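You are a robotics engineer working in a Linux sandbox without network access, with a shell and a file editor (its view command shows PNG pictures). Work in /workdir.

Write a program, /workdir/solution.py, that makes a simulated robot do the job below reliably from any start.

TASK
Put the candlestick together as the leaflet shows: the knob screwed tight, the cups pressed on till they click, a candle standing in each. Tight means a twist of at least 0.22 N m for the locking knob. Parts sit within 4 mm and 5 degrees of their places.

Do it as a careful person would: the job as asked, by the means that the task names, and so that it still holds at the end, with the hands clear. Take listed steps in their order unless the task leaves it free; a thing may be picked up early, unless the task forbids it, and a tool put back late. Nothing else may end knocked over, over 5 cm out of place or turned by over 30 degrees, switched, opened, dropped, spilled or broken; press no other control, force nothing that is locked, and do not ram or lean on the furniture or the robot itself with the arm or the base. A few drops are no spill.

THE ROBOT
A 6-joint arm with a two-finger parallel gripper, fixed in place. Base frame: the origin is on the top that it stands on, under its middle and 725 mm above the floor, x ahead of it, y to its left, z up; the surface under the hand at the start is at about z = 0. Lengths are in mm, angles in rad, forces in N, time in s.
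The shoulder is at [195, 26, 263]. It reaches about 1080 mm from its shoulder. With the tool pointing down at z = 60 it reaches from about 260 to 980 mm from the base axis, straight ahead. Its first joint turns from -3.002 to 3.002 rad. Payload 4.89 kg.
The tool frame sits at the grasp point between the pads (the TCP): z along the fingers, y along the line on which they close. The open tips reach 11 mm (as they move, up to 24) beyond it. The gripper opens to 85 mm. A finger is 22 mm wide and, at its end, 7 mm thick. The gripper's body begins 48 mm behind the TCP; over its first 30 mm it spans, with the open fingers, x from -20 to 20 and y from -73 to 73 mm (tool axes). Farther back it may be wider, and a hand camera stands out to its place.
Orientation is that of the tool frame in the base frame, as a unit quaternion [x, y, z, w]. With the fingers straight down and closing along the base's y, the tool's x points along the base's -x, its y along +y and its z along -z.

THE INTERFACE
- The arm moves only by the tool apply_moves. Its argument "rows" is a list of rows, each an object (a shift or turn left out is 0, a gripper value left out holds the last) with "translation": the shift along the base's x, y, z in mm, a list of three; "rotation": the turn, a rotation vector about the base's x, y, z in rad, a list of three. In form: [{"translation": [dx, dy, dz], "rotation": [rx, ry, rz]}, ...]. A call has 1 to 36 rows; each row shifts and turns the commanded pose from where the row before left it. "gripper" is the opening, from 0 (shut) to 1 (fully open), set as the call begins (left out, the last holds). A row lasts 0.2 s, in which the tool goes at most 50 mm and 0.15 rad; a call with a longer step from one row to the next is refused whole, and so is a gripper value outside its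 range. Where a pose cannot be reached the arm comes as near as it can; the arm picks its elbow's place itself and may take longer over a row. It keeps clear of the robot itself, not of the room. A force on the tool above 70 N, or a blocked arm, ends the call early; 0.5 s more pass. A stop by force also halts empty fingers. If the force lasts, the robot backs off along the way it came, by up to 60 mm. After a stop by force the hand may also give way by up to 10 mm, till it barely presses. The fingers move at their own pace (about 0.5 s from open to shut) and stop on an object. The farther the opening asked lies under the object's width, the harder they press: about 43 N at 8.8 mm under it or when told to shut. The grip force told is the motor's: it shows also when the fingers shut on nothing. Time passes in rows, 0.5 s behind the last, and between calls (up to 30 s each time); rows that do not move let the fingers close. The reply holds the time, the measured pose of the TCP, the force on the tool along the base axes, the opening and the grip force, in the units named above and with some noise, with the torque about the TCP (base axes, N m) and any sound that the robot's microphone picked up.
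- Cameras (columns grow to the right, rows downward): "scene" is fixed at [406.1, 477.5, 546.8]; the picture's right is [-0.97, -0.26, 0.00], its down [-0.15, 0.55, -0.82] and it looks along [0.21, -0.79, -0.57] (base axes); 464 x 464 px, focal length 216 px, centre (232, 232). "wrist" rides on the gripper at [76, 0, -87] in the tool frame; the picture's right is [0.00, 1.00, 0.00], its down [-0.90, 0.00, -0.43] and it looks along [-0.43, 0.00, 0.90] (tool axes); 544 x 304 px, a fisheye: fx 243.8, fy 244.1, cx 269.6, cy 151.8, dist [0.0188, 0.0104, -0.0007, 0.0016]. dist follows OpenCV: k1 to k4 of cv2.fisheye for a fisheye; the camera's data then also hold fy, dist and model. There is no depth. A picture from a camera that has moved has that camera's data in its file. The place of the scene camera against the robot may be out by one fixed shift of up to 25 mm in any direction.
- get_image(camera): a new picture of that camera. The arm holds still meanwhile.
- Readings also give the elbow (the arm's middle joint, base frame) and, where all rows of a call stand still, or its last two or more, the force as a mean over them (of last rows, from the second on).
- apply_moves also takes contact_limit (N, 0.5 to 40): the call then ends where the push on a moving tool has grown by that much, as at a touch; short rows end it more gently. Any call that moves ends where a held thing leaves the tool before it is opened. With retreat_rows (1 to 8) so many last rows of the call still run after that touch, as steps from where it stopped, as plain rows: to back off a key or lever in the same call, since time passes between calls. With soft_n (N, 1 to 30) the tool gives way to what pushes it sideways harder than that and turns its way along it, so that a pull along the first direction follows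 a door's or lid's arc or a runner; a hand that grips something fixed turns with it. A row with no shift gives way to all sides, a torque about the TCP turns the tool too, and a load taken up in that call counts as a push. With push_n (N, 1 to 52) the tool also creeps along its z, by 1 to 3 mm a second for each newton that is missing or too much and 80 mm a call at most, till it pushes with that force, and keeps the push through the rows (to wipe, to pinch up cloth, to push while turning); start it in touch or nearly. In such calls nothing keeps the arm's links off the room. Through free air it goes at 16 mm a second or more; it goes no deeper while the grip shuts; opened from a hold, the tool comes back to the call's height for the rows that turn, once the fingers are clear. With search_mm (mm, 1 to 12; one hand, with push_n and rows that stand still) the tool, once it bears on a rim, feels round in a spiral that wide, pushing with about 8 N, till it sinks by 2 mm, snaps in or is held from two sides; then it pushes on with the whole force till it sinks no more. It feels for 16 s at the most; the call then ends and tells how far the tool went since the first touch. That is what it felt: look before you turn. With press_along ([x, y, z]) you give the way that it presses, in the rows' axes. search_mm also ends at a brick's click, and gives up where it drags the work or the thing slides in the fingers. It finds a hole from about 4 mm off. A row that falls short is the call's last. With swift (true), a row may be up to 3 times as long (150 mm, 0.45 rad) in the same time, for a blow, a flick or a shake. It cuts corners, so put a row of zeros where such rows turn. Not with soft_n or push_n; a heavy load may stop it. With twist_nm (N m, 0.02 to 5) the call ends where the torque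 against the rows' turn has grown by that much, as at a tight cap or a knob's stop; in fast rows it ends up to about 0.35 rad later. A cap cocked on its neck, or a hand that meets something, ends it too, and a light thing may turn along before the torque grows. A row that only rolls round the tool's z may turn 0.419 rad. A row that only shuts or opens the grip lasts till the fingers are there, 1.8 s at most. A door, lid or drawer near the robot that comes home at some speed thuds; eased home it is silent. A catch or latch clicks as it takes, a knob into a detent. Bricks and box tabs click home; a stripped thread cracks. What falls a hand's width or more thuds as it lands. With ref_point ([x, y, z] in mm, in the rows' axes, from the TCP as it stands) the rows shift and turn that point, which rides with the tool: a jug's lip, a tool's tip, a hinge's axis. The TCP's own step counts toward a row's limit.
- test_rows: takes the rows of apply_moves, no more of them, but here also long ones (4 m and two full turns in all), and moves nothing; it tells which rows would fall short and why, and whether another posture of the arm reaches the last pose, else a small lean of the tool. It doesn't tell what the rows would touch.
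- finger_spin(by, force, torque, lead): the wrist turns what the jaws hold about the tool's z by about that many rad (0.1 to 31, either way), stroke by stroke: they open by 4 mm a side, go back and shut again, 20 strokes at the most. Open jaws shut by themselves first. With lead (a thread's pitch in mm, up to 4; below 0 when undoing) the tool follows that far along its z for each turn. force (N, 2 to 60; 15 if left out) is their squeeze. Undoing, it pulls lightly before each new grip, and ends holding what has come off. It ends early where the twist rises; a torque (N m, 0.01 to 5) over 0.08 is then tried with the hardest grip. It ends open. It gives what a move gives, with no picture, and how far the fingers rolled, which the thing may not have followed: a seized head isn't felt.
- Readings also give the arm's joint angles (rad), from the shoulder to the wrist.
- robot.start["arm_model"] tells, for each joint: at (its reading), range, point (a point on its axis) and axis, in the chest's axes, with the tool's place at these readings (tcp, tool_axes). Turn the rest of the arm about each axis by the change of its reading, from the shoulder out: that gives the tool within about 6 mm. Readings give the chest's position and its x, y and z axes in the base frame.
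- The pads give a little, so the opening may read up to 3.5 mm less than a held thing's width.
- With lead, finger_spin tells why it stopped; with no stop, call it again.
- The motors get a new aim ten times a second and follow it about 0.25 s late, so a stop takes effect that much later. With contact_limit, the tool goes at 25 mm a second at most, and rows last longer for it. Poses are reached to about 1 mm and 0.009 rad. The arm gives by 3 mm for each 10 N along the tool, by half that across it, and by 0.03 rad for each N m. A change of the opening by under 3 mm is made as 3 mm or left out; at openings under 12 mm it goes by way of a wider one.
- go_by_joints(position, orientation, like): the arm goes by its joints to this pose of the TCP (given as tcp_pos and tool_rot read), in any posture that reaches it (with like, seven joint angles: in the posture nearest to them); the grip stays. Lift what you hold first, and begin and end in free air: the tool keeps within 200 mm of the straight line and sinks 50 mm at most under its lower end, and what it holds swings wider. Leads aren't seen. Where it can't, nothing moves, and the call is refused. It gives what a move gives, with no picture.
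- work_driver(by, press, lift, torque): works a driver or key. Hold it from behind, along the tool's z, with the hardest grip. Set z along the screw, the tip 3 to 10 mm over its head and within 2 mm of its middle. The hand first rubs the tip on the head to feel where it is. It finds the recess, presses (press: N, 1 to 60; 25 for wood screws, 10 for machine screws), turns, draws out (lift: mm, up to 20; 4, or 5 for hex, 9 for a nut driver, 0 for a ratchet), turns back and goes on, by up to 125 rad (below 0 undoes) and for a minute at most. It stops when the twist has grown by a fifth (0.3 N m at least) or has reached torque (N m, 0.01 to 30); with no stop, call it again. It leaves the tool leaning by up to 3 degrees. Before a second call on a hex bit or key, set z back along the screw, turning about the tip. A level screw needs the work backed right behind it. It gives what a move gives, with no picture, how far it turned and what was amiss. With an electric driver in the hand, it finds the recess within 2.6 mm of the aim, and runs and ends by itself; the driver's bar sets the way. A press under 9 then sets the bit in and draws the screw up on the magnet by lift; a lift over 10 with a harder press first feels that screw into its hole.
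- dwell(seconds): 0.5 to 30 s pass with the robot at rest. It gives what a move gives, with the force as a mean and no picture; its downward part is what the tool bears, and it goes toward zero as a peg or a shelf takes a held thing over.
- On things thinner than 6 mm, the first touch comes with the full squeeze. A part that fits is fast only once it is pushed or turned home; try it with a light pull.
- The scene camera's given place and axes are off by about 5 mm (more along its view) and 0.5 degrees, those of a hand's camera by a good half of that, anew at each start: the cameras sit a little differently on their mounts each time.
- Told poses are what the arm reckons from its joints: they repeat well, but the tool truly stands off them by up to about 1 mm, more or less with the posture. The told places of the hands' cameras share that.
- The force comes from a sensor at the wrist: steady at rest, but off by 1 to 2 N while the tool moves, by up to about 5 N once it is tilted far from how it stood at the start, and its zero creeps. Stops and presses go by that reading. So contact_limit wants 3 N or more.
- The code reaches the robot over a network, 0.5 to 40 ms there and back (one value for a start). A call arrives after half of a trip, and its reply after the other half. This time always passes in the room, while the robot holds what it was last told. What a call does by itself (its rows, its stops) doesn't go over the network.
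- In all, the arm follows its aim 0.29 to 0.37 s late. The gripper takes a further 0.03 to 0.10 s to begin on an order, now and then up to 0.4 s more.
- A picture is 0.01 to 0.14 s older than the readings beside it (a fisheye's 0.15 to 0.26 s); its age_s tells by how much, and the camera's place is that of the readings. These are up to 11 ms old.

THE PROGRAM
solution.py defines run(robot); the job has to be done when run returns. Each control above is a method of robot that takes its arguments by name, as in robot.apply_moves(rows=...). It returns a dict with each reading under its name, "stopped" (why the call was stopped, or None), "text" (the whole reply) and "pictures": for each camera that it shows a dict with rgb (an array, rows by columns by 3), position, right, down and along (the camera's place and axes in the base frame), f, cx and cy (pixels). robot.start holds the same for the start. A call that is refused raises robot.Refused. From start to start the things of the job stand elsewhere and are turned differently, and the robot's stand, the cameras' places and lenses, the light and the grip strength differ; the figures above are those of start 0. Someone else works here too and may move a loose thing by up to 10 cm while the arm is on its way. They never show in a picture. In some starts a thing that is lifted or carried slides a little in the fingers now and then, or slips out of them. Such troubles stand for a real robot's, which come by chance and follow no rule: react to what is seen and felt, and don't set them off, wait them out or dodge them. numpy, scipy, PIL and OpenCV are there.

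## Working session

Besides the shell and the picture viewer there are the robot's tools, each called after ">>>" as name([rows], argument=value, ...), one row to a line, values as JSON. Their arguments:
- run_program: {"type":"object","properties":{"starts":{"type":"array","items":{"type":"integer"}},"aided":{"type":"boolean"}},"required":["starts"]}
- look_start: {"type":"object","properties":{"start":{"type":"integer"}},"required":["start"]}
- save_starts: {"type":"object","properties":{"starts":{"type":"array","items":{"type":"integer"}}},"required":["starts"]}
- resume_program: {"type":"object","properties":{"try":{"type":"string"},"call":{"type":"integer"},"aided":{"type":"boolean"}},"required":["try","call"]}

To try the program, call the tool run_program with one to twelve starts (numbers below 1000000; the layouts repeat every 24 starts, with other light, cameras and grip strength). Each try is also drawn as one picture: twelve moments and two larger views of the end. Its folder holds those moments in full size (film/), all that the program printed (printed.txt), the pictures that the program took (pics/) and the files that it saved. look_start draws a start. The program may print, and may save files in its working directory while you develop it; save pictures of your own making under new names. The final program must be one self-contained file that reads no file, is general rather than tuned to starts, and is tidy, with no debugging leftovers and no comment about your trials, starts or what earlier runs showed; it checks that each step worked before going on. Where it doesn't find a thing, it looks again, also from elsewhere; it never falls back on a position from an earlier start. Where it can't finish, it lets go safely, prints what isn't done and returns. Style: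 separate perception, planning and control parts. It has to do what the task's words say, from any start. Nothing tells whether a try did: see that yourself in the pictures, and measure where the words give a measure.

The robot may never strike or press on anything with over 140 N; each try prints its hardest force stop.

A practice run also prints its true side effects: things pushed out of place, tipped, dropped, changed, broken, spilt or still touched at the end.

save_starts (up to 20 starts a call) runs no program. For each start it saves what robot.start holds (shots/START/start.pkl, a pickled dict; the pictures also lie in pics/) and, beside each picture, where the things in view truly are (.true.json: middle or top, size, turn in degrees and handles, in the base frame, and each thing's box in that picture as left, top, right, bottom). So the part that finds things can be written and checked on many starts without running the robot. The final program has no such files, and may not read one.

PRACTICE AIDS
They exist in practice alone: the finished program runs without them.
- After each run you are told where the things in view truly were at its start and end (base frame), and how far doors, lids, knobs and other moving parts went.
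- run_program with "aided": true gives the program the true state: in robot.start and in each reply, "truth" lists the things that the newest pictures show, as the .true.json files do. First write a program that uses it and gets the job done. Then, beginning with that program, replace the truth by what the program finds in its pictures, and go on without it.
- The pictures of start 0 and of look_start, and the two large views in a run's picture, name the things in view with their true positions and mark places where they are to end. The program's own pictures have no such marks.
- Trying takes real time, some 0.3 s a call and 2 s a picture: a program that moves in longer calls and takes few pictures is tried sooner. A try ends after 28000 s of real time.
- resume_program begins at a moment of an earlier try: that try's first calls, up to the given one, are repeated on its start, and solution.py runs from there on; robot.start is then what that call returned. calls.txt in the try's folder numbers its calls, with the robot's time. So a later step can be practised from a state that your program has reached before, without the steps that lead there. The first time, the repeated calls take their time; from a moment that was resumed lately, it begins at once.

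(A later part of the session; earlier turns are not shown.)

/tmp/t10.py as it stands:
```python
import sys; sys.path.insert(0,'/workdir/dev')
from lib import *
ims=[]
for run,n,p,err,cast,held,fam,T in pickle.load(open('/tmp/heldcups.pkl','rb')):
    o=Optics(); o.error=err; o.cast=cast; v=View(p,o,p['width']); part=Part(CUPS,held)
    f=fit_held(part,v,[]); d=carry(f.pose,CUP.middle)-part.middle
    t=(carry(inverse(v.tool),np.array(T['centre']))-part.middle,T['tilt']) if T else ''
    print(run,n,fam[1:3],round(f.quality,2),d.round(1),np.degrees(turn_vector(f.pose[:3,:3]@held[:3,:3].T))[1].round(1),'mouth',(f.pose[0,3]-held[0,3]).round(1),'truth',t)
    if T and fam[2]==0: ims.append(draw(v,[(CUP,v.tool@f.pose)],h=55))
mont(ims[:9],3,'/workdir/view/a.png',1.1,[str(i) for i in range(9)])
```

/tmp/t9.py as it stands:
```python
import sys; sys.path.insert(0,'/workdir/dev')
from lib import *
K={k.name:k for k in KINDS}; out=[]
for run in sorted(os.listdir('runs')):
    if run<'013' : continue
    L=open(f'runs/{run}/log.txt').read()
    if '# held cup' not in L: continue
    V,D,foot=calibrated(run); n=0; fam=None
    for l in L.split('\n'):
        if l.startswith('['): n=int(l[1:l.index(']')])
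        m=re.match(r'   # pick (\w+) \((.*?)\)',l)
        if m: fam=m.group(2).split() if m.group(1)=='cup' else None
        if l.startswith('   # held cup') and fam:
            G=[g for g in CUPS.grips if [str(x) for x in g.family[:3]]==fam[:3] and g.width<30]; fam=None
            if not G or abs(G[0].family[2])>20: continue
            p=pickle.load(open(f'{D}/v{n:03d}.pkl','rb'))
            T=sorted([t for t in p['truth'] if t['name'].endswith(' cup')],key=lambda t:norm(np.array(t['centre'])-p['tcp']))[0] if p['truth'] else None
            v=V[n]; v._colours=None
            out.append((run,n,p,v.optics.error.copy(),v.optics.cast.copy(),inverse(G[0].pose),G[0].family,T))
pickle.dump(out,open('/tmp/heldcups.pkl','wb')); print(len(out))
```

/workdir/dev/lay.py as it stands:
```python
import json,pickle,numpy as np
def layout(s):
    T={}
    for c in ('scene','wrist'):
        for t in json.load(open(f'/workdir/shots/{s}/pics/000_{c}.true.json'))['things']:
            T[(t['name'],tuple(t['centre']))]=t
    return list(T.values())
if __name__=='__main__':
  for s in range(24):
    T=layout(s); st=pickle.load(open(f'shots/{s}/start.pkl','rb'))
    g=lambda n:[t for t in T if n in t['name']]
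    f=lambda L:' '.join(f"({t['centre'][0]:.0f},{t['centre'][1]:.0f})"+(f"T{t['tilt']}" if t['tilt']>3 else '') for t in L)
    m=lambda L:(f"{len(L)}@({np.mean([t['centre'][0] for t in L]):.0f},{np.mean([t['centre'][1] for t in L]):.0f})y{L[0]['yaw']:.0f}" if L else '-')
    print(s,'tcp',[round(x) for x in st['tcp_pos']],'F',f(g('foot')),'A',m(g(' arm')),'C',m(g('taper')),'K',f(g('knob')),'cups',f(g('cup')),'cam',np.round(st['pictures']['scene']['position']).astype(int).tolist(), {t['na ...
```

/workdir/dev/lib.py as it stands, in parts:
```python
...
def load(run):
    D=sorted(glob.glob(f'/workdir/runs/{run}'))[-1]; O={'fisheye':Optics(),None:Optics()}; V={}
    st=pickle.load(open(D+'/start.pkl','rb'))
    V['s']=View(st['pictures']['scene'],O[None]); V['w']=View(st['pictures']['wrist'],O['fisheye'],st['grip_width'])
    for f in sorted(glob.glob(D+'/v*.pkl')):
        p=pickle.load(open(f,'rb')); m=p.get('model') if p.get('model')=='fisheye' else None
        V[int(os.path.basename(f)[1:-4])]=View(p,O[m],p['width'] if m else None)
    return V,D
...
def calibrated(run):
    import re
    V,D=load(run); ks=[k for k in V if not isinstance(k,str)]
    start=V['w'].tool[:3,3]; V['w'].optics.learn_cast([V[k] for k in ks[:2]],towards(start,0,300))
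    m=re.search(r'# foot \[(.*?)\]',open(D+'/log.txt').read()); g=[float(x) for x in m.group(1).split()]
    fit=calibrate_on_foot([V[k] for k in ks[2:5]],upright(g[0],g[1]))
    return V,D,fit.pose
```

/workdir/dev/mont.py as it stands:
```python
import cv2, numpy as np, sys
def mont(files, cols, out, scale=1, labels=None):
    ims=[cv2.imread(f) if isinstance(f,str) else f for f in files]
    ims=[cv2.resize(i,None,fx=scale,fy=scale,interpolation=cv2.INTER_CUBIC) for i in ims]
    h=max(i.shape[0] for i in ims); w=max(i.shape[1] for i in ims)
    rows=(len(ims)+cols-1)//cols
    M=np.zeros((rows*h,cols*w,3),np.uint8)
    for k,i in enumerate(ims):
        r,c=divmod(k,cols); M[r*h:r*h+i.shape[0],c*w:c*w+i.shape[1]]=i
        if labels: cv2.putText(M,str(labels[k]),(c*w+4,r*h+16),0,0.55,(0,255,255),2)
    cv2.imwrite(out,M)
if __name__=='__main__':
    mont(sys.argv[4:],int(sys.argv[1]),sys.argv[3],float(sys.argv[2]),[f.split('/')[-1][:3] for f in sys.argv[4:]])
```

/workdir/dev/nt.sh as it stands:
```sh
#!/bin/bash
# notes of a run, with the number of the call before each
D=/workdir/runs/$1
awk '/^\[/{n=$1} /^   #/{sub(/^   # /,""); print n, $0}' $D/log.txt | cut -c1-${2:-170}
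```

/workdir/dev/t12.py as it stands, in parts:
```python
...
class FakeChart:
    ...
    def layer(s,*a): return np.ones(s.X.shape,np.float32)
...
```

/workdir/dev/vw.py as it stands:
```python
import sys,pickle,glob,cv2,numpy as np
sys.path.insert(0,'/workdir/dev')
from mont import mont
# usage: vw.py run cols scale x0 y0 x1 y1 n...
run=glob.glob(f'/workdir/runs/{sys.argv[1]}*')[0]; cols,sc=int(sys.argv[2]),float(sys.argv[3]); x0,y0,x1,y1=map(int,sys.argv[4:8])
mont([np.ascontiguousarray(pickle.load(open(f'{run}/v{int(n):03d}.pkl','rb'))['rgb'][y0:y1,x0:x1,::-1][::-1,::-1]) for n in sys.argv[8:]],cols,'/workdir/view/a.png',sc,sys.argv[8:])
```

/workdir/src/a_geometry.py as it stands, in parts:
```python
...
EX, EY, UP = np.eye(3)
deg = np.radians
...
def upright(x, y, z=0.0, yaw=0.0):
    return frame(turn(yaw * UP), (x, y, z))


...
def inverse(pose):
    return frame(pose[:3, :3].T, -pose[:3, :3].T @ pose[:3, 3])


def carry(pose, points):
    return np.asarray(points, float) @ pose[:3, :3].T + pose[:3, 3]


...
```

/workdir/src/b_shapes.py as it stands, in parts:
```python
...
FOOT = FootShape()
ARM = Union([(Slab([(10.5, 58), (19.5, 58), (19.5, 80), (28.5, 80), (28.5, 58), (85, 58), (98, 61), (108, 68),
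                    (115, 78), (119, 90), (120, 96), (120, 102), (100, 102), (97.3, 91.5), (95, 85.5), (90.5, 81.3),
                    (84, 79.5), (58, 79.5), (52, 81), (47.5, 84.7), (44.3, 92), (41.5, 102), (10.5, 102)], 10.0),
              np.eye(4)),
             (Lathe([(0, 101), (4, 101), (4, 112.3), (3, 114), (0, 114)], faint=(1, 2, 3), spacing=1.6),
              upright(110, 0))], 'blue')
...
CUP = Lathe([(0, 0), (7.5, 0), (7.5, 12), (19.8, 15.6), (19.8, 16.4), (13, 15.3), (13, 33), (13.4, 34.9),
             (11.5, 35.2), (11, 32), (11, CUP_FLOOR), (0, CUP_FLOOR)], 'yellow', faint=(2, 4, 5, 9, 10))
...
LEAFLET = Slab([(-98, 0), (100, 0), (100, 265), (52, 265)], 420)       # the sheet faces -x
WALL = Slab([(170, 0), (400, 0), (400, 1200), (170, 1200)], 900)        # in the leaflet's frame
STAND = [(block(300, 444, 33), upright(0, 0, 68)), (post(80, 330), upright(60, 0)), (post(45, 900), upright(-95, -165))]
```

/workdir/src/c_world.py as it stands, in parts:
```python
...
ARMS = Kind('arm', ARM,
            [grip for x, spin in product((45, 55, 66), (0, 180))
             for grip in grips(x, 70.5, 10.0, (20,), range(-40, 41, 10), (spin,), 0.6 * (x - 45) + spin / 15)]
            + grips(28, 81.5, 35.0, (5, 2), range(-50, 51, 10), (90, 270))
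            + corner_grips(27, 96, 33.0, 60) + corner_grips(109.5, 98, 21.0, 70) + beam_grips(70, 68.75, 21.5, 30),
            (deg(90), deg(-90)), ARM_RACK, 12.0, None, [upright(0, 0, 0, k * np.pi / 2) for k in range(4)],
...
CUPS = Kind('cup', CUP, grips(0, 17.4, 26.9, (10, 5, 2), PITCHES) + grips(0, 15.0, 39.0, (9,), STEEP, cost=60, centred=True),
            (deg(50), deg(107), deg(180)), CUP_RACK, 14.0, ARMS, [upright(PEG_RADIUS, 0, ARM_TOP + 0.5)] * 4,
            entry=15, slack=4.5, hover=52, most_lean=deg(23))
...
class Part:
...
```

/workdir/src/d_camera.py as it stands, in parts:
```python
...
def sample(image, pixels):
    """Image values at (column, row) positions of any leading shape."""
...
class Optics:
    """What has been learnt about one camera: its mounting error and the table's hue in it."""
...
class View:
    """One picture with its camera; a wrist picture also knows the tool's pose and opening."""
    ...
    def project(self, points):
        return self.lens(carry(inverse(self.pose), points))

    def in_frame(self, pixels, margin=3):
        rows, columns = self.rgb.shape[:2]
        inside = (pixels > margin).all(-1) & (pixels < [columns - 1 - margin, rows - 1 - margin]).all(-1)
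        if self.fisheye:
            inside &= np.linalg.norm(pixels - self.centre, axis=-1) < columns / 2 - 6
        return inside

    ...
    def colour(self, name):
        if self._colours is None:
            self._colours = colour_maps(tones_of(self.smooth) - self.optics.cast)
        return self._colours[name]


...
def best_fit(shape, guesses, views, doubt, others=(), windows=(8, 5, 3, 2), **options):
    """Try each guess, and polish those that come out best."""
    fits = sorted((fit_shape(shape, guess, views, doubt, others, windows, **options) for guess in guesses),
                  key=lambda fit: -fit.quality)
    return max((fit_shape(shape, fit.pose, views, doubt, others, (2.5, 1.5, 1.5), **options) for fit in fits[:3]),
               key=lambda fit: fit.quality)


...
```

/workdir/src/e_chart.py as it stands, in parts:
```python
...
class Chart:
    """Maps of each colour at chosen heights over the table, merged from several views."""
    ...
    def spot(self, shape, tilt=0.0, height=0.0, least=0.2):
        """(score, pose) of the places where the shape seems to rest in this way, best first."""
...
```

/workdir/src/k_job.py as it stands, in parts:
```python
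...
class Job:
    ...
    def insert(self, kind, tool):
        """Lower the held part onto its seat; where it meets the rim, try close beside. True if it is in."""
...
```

View /workdir/view/a.png

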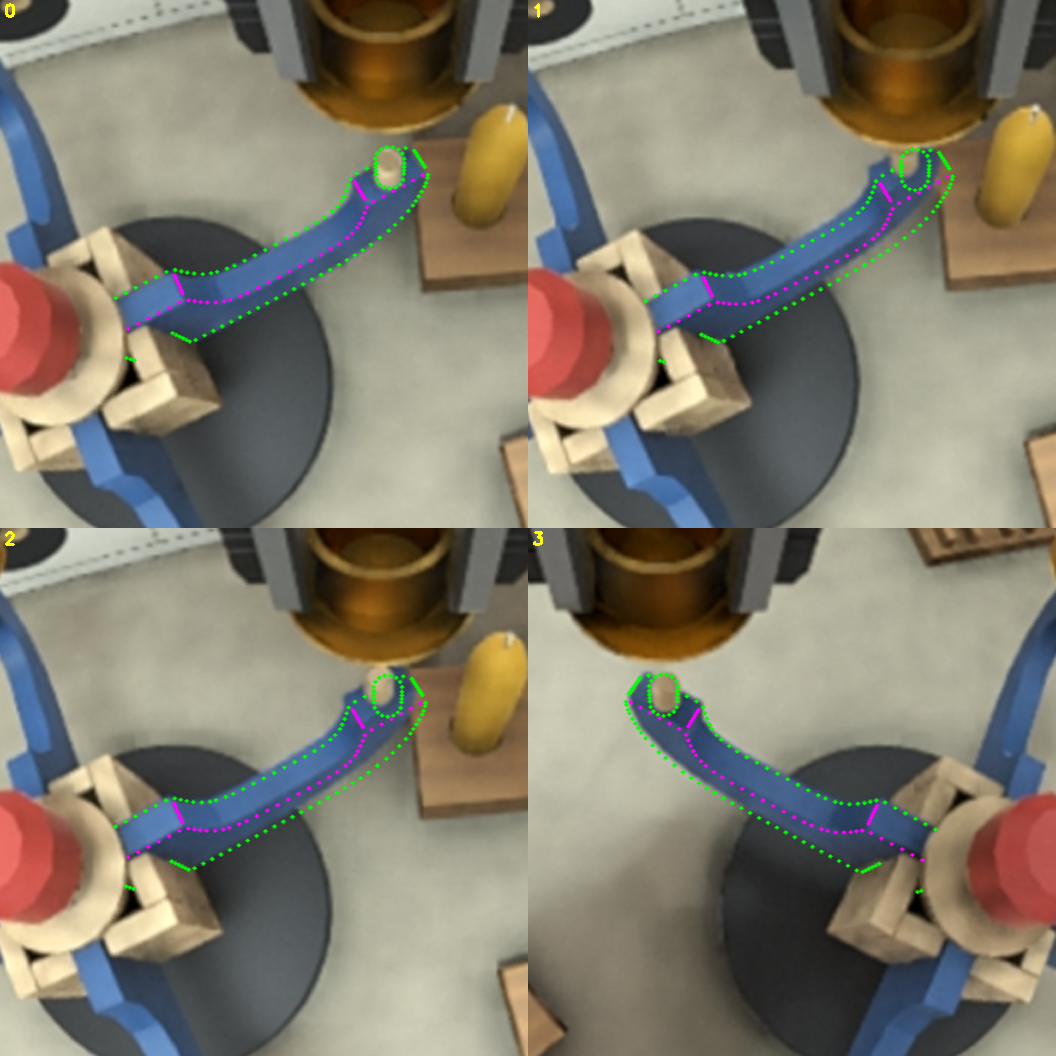

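```bash
cd /workdir; sed -i "s/if run<'013' : continue/if run<'013' or not os.path.exists(f'runs\/{run}\/log.txt'): continue/" /tmp/t9.py; python3 /tmp/t9.py && python3 /tmp/t10.py
```

```text
69
013_start0 146 (10, 0) 0.78 [-0.3  0.1 -0.7] -0.6 mouth -0.4 truth (array([-0.18, -0.18, -0.69]), 0)
013_start0 163 (10, 0) 0.79 [-0.4 -0.  -0.1] -1.0 mouth -0.7 truth (array([-0.37, -0.33, -0.36]), 1)
013_start0 182 (10, 0) 0.83 [-0.   0.1 -0. ] -1.1 mouth -0.3 truth (array([ 0.79, -0.4 ,  0.39]), 0)
013_start0 202 (10, -10) 0.74 [0.5 0.  0.1] -0.2 mouth 0.5 truth (array([ 1.04, -0.05,  0.26]), 1)
013_start13 145 (10, 0) 0.79 [-0.2  0.1 -0. ] -1.0 mouth -0.5 truth (array([ 0.19, -0.48, -0.26]), 0)
013_start13 162 (10, 0) 0.74 [-0.4  0.1 -0.4] -0.7 mouth -0.7 truth (array([ 0.03, -0.39,  0.  ]), 0)
013_start13 213 (10, 0) 0.79 [-1.1  0.1  0.5] -1.7 mouth -1.6 truth (array([-0.36,  0.12,  0.05]), 0)
013_start13 229 (10, 0) 0.86 [-1.4 -0.  -0.2] -2.1 mouth -2.1 truth (array([-0.69, -0.32, -0.21]), 0)
013_start20 151 (10, 0) 0.81 [-0.5 -0.3  0. ] -1.1 mouth -0.8 truth (array([-0.49, -0.06, -0.42]), 0)
013_start20 170 (10, 0) 0.88 [-1.8 -0.4  0.8] -1.8 mouth -2.4 truth (array([-0.37,  0.07,  0.32]), 0)
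013_start20 189 (10, 0) 0.91 [ 0.5 -0.2  0.3] -0.7 mouth 0.3 truth (array([0.23, 0.33, 0.09]), 0)
013_start20 206 (10, 0) 0.81 [ 0.4 -0.3 -0.8] -0.1 mouth 0.4 truth (array([ 0.46, -0.19, -0.1 ]), 0)
013_start9 163 (10, 10) 0.87 [-2.1 -0.   1.1] -2.3 mouth -2.8 truth (array([-0.29,  0.59, -0.12]), 1)
013_start9 215 (10, 0) 0.87 [ 0.2  0.2 -0.8] -0.8 mouth -0.0 truth (array([0.16, 0.32, 0.26]), 1)
013_start9 232 (10, 0) 0.89 [-1.  -0.  -0.9] -1.6 mouth -1.5 truth (array([-0.72,  0.55, -0.63]), 0)
013_start9 250 (10, -20) 0.89 [ 0.  -0.   1.4] -1.7 mouth -0.5 truth (array([-0.67,  0.66,  3.26]), 2)
013_start9 301 (10, 10) 0.91 [-0.5 -0.1  0.1] -6.0 mouth -2.3 truth (array([ 1.07, -0.23,  0.45]), 5)
014_start0 174 (10, 0) 0.8 [-1.2  0.1 -0.4] -1.1 mouth -1.6 truth (array([-1.04,  0.34, -0.24]), 1)
014_start0 216 (10, 0) 0.87 [-0.4 -0.1 -0.4] -1.4 mouth -0.8 truth (array([-0.07,  0.33, -0.07]), 1)
014_start0 233 (10, 0) 0.78 [-0.5 -0.   0. ] -0.8 mouth -0.8 truth (array([-0.65, -0.39, -0.23]), 0)
014_start0 285 (10, 20) 0.78 [-2.2 -0.   2.3] 0.2 mouth -2.2 truth (array([-1.37,  0.32,  0.69]), 1)
014_start1 175 (10, 0) 0.87 [-1.2 -0.2  0.5] -1.6 mouth -1.7 truth (array([-0.33, -0.32, -0.48]), 0)
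014_start1 193 (10, 0) 0.87 [-1.2 -0.2  0.8] -2.0 mouth -1.8 truth (array([ 0.21, -0.12,  0.53]), 0)
014_start1 208 (10, 0) 0.92 [-1.5 -0.2  2.3] -3.1 mouth -2.5 truth (array([-0.48,  0.53,  1.97]), 1)
014_start1 251 (10, 0) 0.75 [-1.1 -0.2 -0.1] -1.3 mouth -1.5 truth (array([-1.69, -0.13, -0.78]), 1)
014_start10 147 (10, 0) 0.86 [ 0.1  0.  -0. ] -1.6 mouth -0.3 truth (array([ 0.31, -0.18,  0.61]), 0)
014_start10 164 (10, 0) 0.73 [-0.5  0.1  1.2] -0.9 mouth -0.8 truth (array([0.81, 0.51, 0.26]), 1)
014_start10 204 (10, -20) 0.91 [ 1.4  0.2 -1.9] -1.5 mouth 1.0 truth (array([-0.06, -0.13,  0.01]), 0)
014_start10 245 (10, 10) 0.84 [-2.6  0.   2.1] -2.9 mouth -3.5 truth (array([-0.5 ,  0.22,  0.96]), 1)
014_start10 277 (10, -20) 0.74 [-1.   0.3  2. ] -2.3 mouth -1.6 truth (array([-2.48,  0.32,  3.82]), 4)
014_start12 160 (10, 0) 0.89 [-1.6 -0.1 -0.4] -1.8 mouth -2.1 truth (array([-1.08,  0.36, -0.81]), 1)
014_start12 196 (10, 0) 0.79 [-1.3 -0.1 -0.5] -1.5 mouth -1.8 truth (array([-0.85, -0.51, -0.18]), 0)
014_start12 216 (10, 0) 0.85 [ 0.7 -0.2 -0.6] 0.1 mouth 0.7 truth (array([-0.47, -0.94,  0.57]), 1)
014_start12 237 (10, 0) 0.85 [-0.9 -0.1 -0.5] -1.5 mouth -1.3 truth (array([ 0.  , -0.81, -0.07]), 0)
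014_start16 167 (10, 0) 0.88 [-0.9  0.1  0.4] -1.8 mouth -1.4 truth (array([ 0.73, -0.  ,  0.03]), 1)
014_start16 185 (10, 0) 0.88 [-0.7  0.2 -0.2] -2.6 mouth -1.5 truth (array([ 1.05, -0.47, -0.39]), 1)
014_start16 218 (10, 0) 0.88 [ 1.2  0.1 -2. ] 0.9 mouth 1.5 truth (array([ 0.93, -0.32, -0.29]), 0)
014_start16 233 (10, -20) 0.71 [ 0.5  0.1 -1.3] -1.6 mouth 0.0 truth (array([ 0.29, -0.83, -0.88]), 1)
014_start4 144 (10, 0) 0.88 [-1.1  0.  -0.1] -1.7 mouth -1.7 truth (array([-0.04,  0.69,  0.11]), 0)
014_start4 159 (10, -10) 0.73 [-0.9  0.  -0.3] -0.9 mouth -1.2 truth (array([-0.87,  0.13,  0.39]), 1)
014_start4 186 (10, 0) 0.89 [-1.3 -0.2 -0.4] -1.4 mouth -1.7 truth (array([-0.72,  0.06, -0.37]), 1)
017_start100 175 (5, 20) 0.74 [-2.1  0.   2. ] -6.3 mouth -3.9 truth 
017_start100 202 (10, 0) 0.75 [-1.9  0.1  0.4] -1.6 mouth -2.4 truth 
017_start100 217 (10, 10) 0.74 [-3.5  0.2  1. ] -2.1 mouth -4.1 truth 
017_start100 241 (10, 0) 0.88 [-0.8 -0.1 -0.1] -2.0 mouth -1.4 truth 
017_start100 265 (10, 10) 0.76 [-3.3 -0.1  1.7] -2.2 mouth -4.0 truth 
017_start100 292 (10, 10) 0.81 [-2.8  0.1  0.5] -2.7 mouth -3.7 truth 
017_start102 138 (10, 0) 0.91 [-0.8 -0.  -0.6] -1.5 mouth -1.3 truth 
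017_start102 178 (10, 0) 0.77 [-1.4  0.  -0.8] -0.9 mouth -1.7 truth 
017_start102 193 (10, 0) 0.88 [ 0.4  0.1 -0.6] -0.9 mouth 0.1 truth 
017_start102 208 (10, -20) 0.86 [ 1.2 -0.  -2.2] -1.2 mouth 0.8 truth 
017_start107 142 (10, -10) 0.72 [ 0.8 -0.1  0.1] -1.3 mouth 0.4 truth 
017_start107 156 (10, 20) 0.69 [-0.4 -0.   0.8] -0.0 mouth -0.4 truth 
017_start107 176 (10, 0) 0.85 [ 1.7 -0.2 -1.9] 0.5 mouth 1.8 truth 
017_start107 191 (10, 0) 0.79 [-0.9 -0.1 -0.2] -1.0 mouth -1.2 truth 
017_start108 141 (10, 0) 0.87 [-1.5  0.1  1.3] -2.0 mouth -2.1 truth 
017_start108 158 (10, 0) 0.86 [-1.3  0.3  3.2] -1.9 mouth -1.8 truth 
018_start13 163 (5, -10) 0.71 [-0.7 -0.1 -0.8] -2.6 mouth -1.5 truth (array([-0.29, -0.18, -0.56]), 1)
018_start13 281 (10, 0) 0.88 [-0.9 -0.1 -0.3] -1.9 mouth -1.5 truth (array([-0.38,  0.42, -0.06]), 1)
018_start13 330 (10, 20) 0.69 [-0.9 -0.1  1.9] -4.9 mouth -2.3 truth (array([0.35, 0.07, 0.96]), 3)
018_start13 415 (10, 0) 0.79 [-0.1 -0.1 -0.6] -0.6 mouth -0.3 truth (array([0.31, 0.27, 0.17]), 1)
019_start2 621 (10, 0) 0.81 [-1.6  0.3  0.6] -2.2 mouth -2.3 truth (array([-0.78, -1.2 , -0.13]), 0)
019_start2 688 (10, 0) 0.89 [-0.6  0.1 -0.3] -0.9 mouth -0.9 truth (array([ 1.81,  0.14, -0.45]), 0)
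019_start2 702 (10, 0) 0.92 [0.5 0.1 0. ] -1.7 mouth -0.0 truth (array([ 1.61, -0.72,  0.75]), 0)
019_start2 719 (10, 0) 0.82 [-1.8  0.1  2. ] -3.0 mouth -2.7 truth (array([-1.47, -1.09,  1.81]), 1)
019_start7 239 (10, 10) 0.79 [-1.   0.2  0. ] -0.9 mouth -1.3 truth (array([-0.36,  0.47, -0.59]), 0)
019_start7 254 (10, 0) 0.91 [-0.2  0.2 -0.3] -1.2 mouth -0.6 truth (array([ 0.29, -0.01, -0.02]), 0)
019_start7 268 (10, 0) 0.82 [-0.8  0.2 -0.5] -1.4 mouth -1.2 truth (array([-0.44, -0.16, -0.14]), 0)
019_start7 283 (10, 0) 0.8 [-1.3  0.3 -0.5] -1.9 mouth -1.9 truth (array([ 0.37, -0.61, -1.23]), 0)
```

View /workdir/view/a.png

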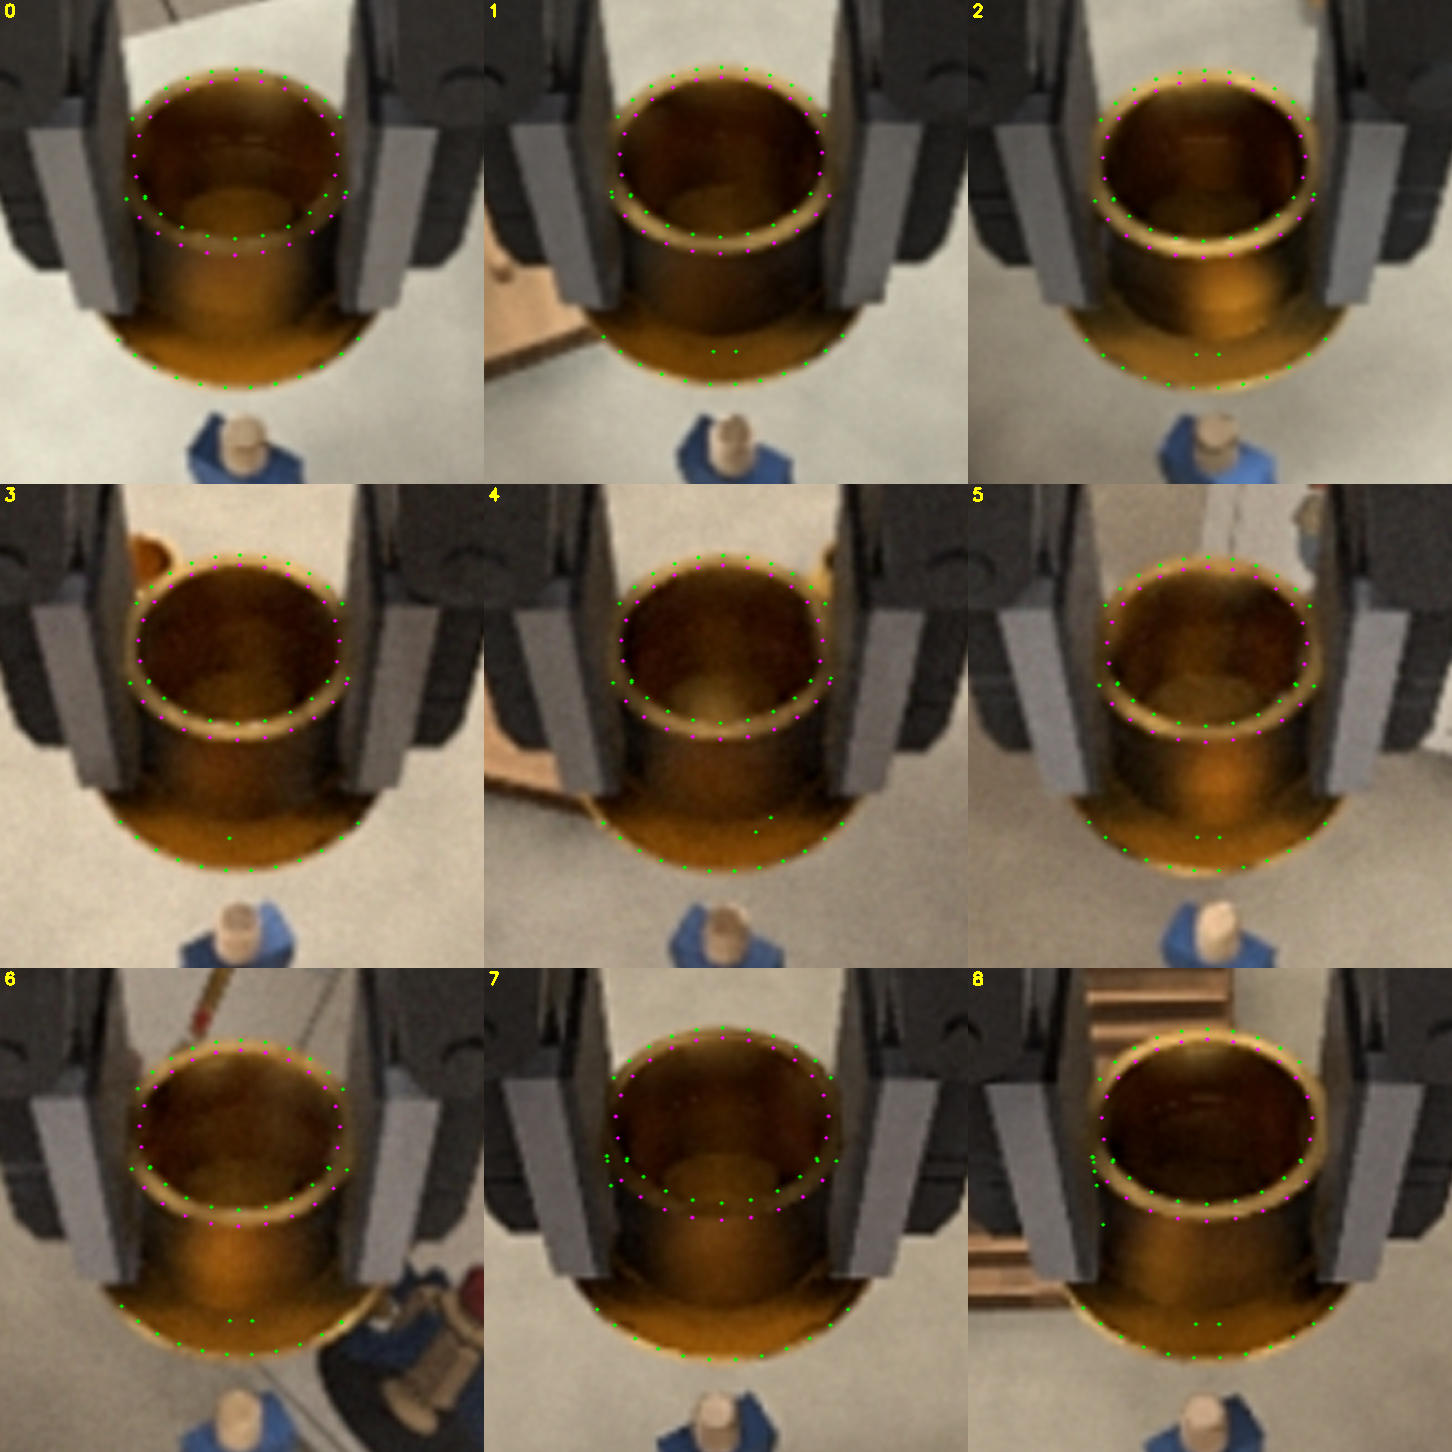

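```bash
cd /workdir; cat > /tmp/t10.py <<'E'
import sys; sys.path.insert(0,'/workdir/dev')
from lib import *
R=[]
for run,n,p,err,cast,held,fam,T in pickle.load(open('/tmp/heldcups.pkl','rb')):
    if not T or T['tilt']>1: continue
    o=Optics(); o.error=err; o.cast=cast; v=View(p,o,p['width']); part=Part(CUPS,held)
    t=(carry(inverse(v.tool),np.array(T['centre']))-part.middle)
    options = dict(axes=v.tool[:3, :3], pivot=carry(inverse(held), 6*UP)); r=[-t[0]]; q=[]
    for dz,ds in ((2,.04),(2,.01),(2,.003),(.5,.003),(.2,.003),(.5,.01)):
        f=best_fit(CUP,[v.tool@held],[v],[1.5,0.4,dz,0.006,ds,0.006],windows=(7,4,2.5,1.5),**options); h=inverse(v.tool)@f.pose
        r.append(h[0,3]-held[0,3]-t[0]); q.append(f.quality)
    R.append(r+q)
R=np.array(R); print(len(R)); print(R.mean(0)); print(R.std(0)); print(np.abs(R).max(0))
E
python3 /tmp/t10.py
```

```text
49
[ 0.12 -0.94 -0.4   0.1  -0.05 -0.16 -0.44  0.82  0.8   0.76  0.76  0.75  0.8 ]
[0.73 0.89 0.79 0.75 0.68 0.71 0.77 0.06 0.07 0.07 0.07 0.07 0.06]
[1.81 2.83 2.44 2.08 2.17 2.34 2.51 0.92 0.91 0.88 0.9  0.87 0.9 ]
```

```bash
cd /workdir; grep -n "picture" runs/019_start2/log.txt | awk -F'[][]' '$2>147 && $2<260{printf "%s ",$2}'; python3 dev/vw.py 019_start2 3 0.9 0 0 544 304 151 154 157 169 172 175 229 232 235 259 262 265
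```

```text
151 154 157 160 163 166 169 172 175 181 184 187 190 193 196 199 202 205 211 214 217 220 223 226 229 232 235 241 244 247 250 253 256 259 
```

View /workdir/view/a.png

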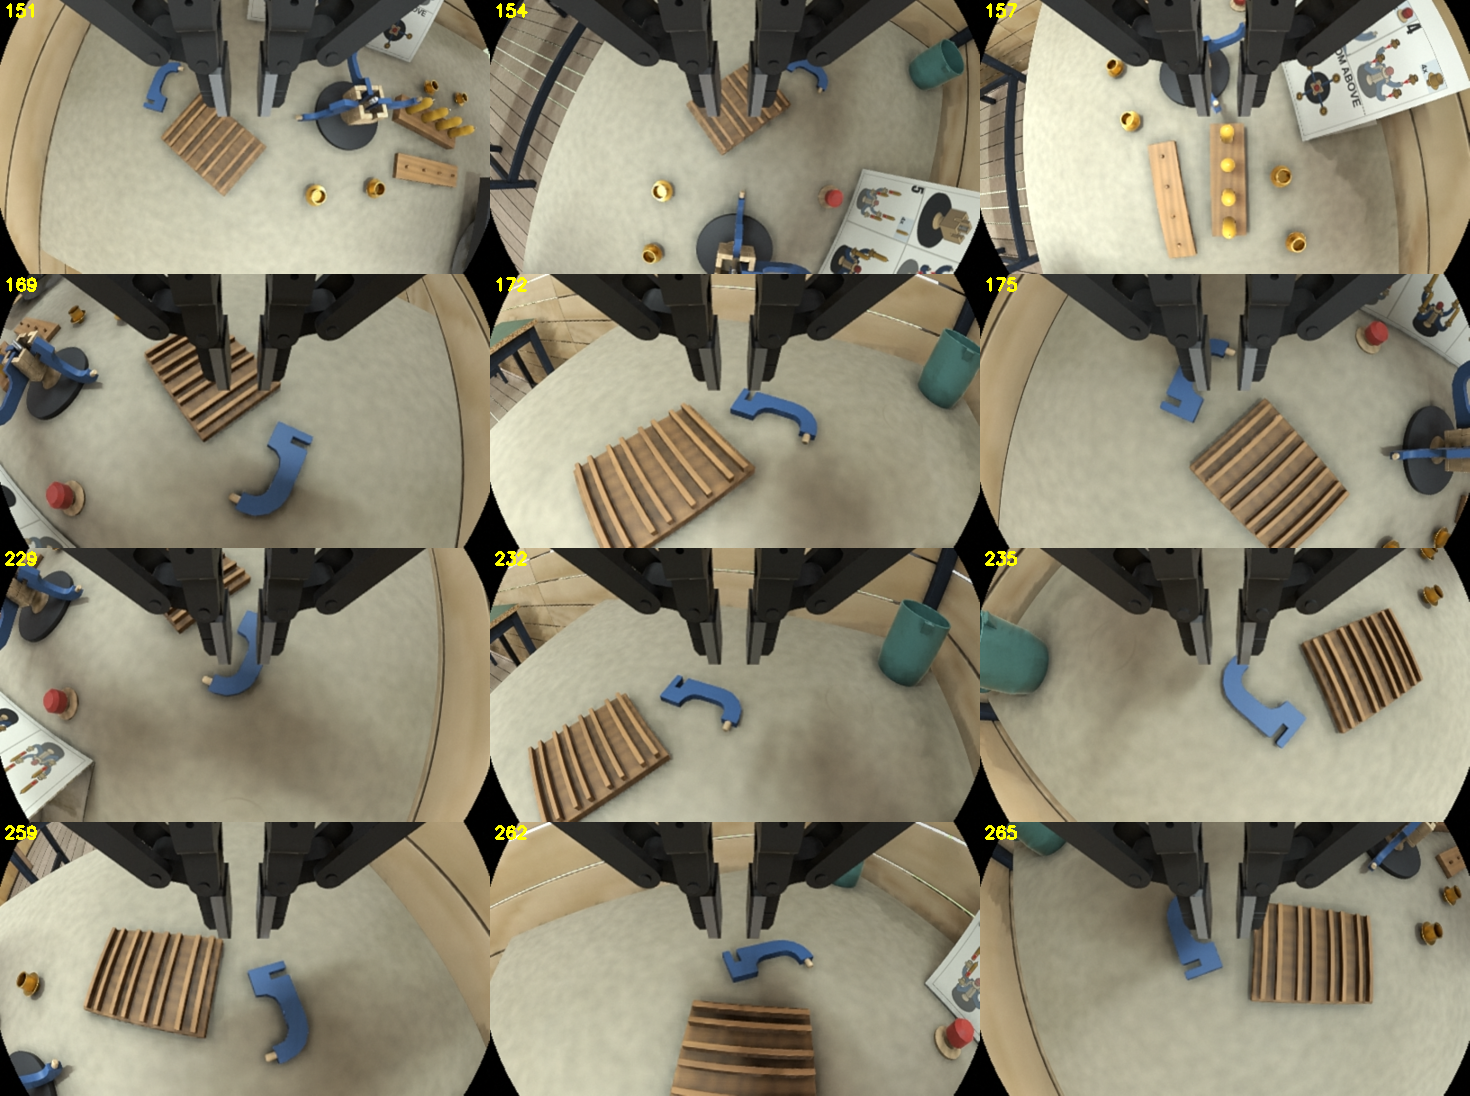

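```bash
cd /workdir; cat > /tmp/t11.py <<'E'
import sys; sys.path.insert(0,'/workdir/dev')
from lib import *
V,D,foot=calibrated('019_start2')
L=upright(585.1,-585.6,0,deg(-89.05))
cov=STAND+[(LEAFLET,L),(WALL,L),(FOOT,foot),(ARM,foot@ARMS.seats[2]),(ARM,foot@ARMS.seats[3])]
views=[V[n] for n in (151,154,157,160,163,166)]
c=Chart(views,cov)
for t in (90,-90): print([(round(s,2),carry(p,ARM.middle).round()) for s,p in c.spot(ARM,deg(t),0)[:4]])
P=np.array([[911,-288,5.]])
for v,m in zip(views,c.masks):
    u=v.project(P); print(u,v.in_frame(u),sample(m,u),sample(v.colour('blue'),u),v.eye)
ims=[(np.clip(c.layer('blue',z),0,1)*255).astype(np.uint8)[120:240,150:280] for z in (4,28,52)]
ims=[cv2.cvtColor(i,cv2.COLOR_GRAY2BGR) for i in ims]
mont(ims,3,'/workdir/view/a.png',3.5,['4','28','52'])
E
python3 /tmp/t11.py; dev/nt.sh 019_start2 300 | sed -n '/^\[137\]/,/^\[175\]/p'
```

```text
[(0.28, array([ 910., -285.,    5.])), (0.25, array([ 905., -220.,    5.])), (0.24, array([ 940., -220.,    5.]))]
[(0.26, array([ 915., -280.,    5.])), (0.25, array([ 930., -220.,    5.]))]
[[360.12 209.38]] [ True] [0.] [0.] [ 715.17 -155.95  408.91]
[[192.88 222.79]] [ True] [0.] [0.] [ 675.3  -235.33  409.11]
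[[326.56 346.45]] [False] [0.] [0.] [ 330.29 -325.93  408.43]
[[302.56 287.14]] [ True] [0.] [0.] [ 584.61 -398.63  409.21]
[[141.78 263.03]] [ True] [0.] [0.] [ 526.99 -153.08  409.8 ]
[[471.11 305.75]] [False] [0.] [0.] [ 124.94 -389.56  408.21]
[137] spot arm ((0.49 (842.00 -222.00 40.00) True) (0.22 (863.00 -229.00 5.00) True) (0.19 (844.00 -219.00 5.00) True) (0.13 (876.00 -186.00 28.00) False))
[137] spot candle ((0.52 (238.00 -313.00 54.00) True) (0.51 (288.00 -321.00 54.00) True) (0.50 (388.00 -336.00 54.00) True) (0.50 (337.00 -329.00 54.00) True) (0.25 (302.00 -418.00 54.00) False) (0.20 (172.00 -426.00 54.00) False))
[137] spot knob ((0.69 (696.00 -427.00 19.00) True))
[137] spot cup ((0.56 (169.00 -427.00 17.00) True) (0.54 (455.00 -159.00 17.00) True) (0.54 (300.00 -422.00 17.00) False) (0.46 (579.00 -130.00 17.00) True))
[140] pick arm (45 20 0 0 10.00) 23 0.79 [-0.7 -0.4 0.0] [842.3 -221.7 40.0]
[141] at grip [-0.2 -0.1 -0.5]
[146] DROPPED arm [807.8 -217.2 207.2]
[147] SETBACK the arm slipped out of the fingers
[166] spot arm ((0.13 (866.00 -249.00 40.00) False) (0.13 (864.00 -225.00 40.00) False) (0.09 (901.00 -217.00 5.00) False) (0.04 (927.00 -213.00 5.00) False))
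[166] spot candle ((0.54 (388.00 -336.00 54.00) True) (0.51 (239.00 -313.00 54.00) True) (0.51 (337.00 -330.00 54.00) True) (0.47 (288.00 -321.00 54.00) True) (0.26 (302.00 -414.00 54.00) False) (0.19 (169.00 -427.00 54.00) False))
[166] spot knob ((0.65 (697.00 -427.00 19.00) True))
[166] spot cup ((0.59 (169.00 -428.00 17.00) True) (0.58 (300.00 -421.00 17.00) True) (0.56 (455.00 -159.00 17.00) True) (0.50 (579.00 -130.00 17.00) True))
[175] holder 0.24 [1.0 -1.5 0.1]
```

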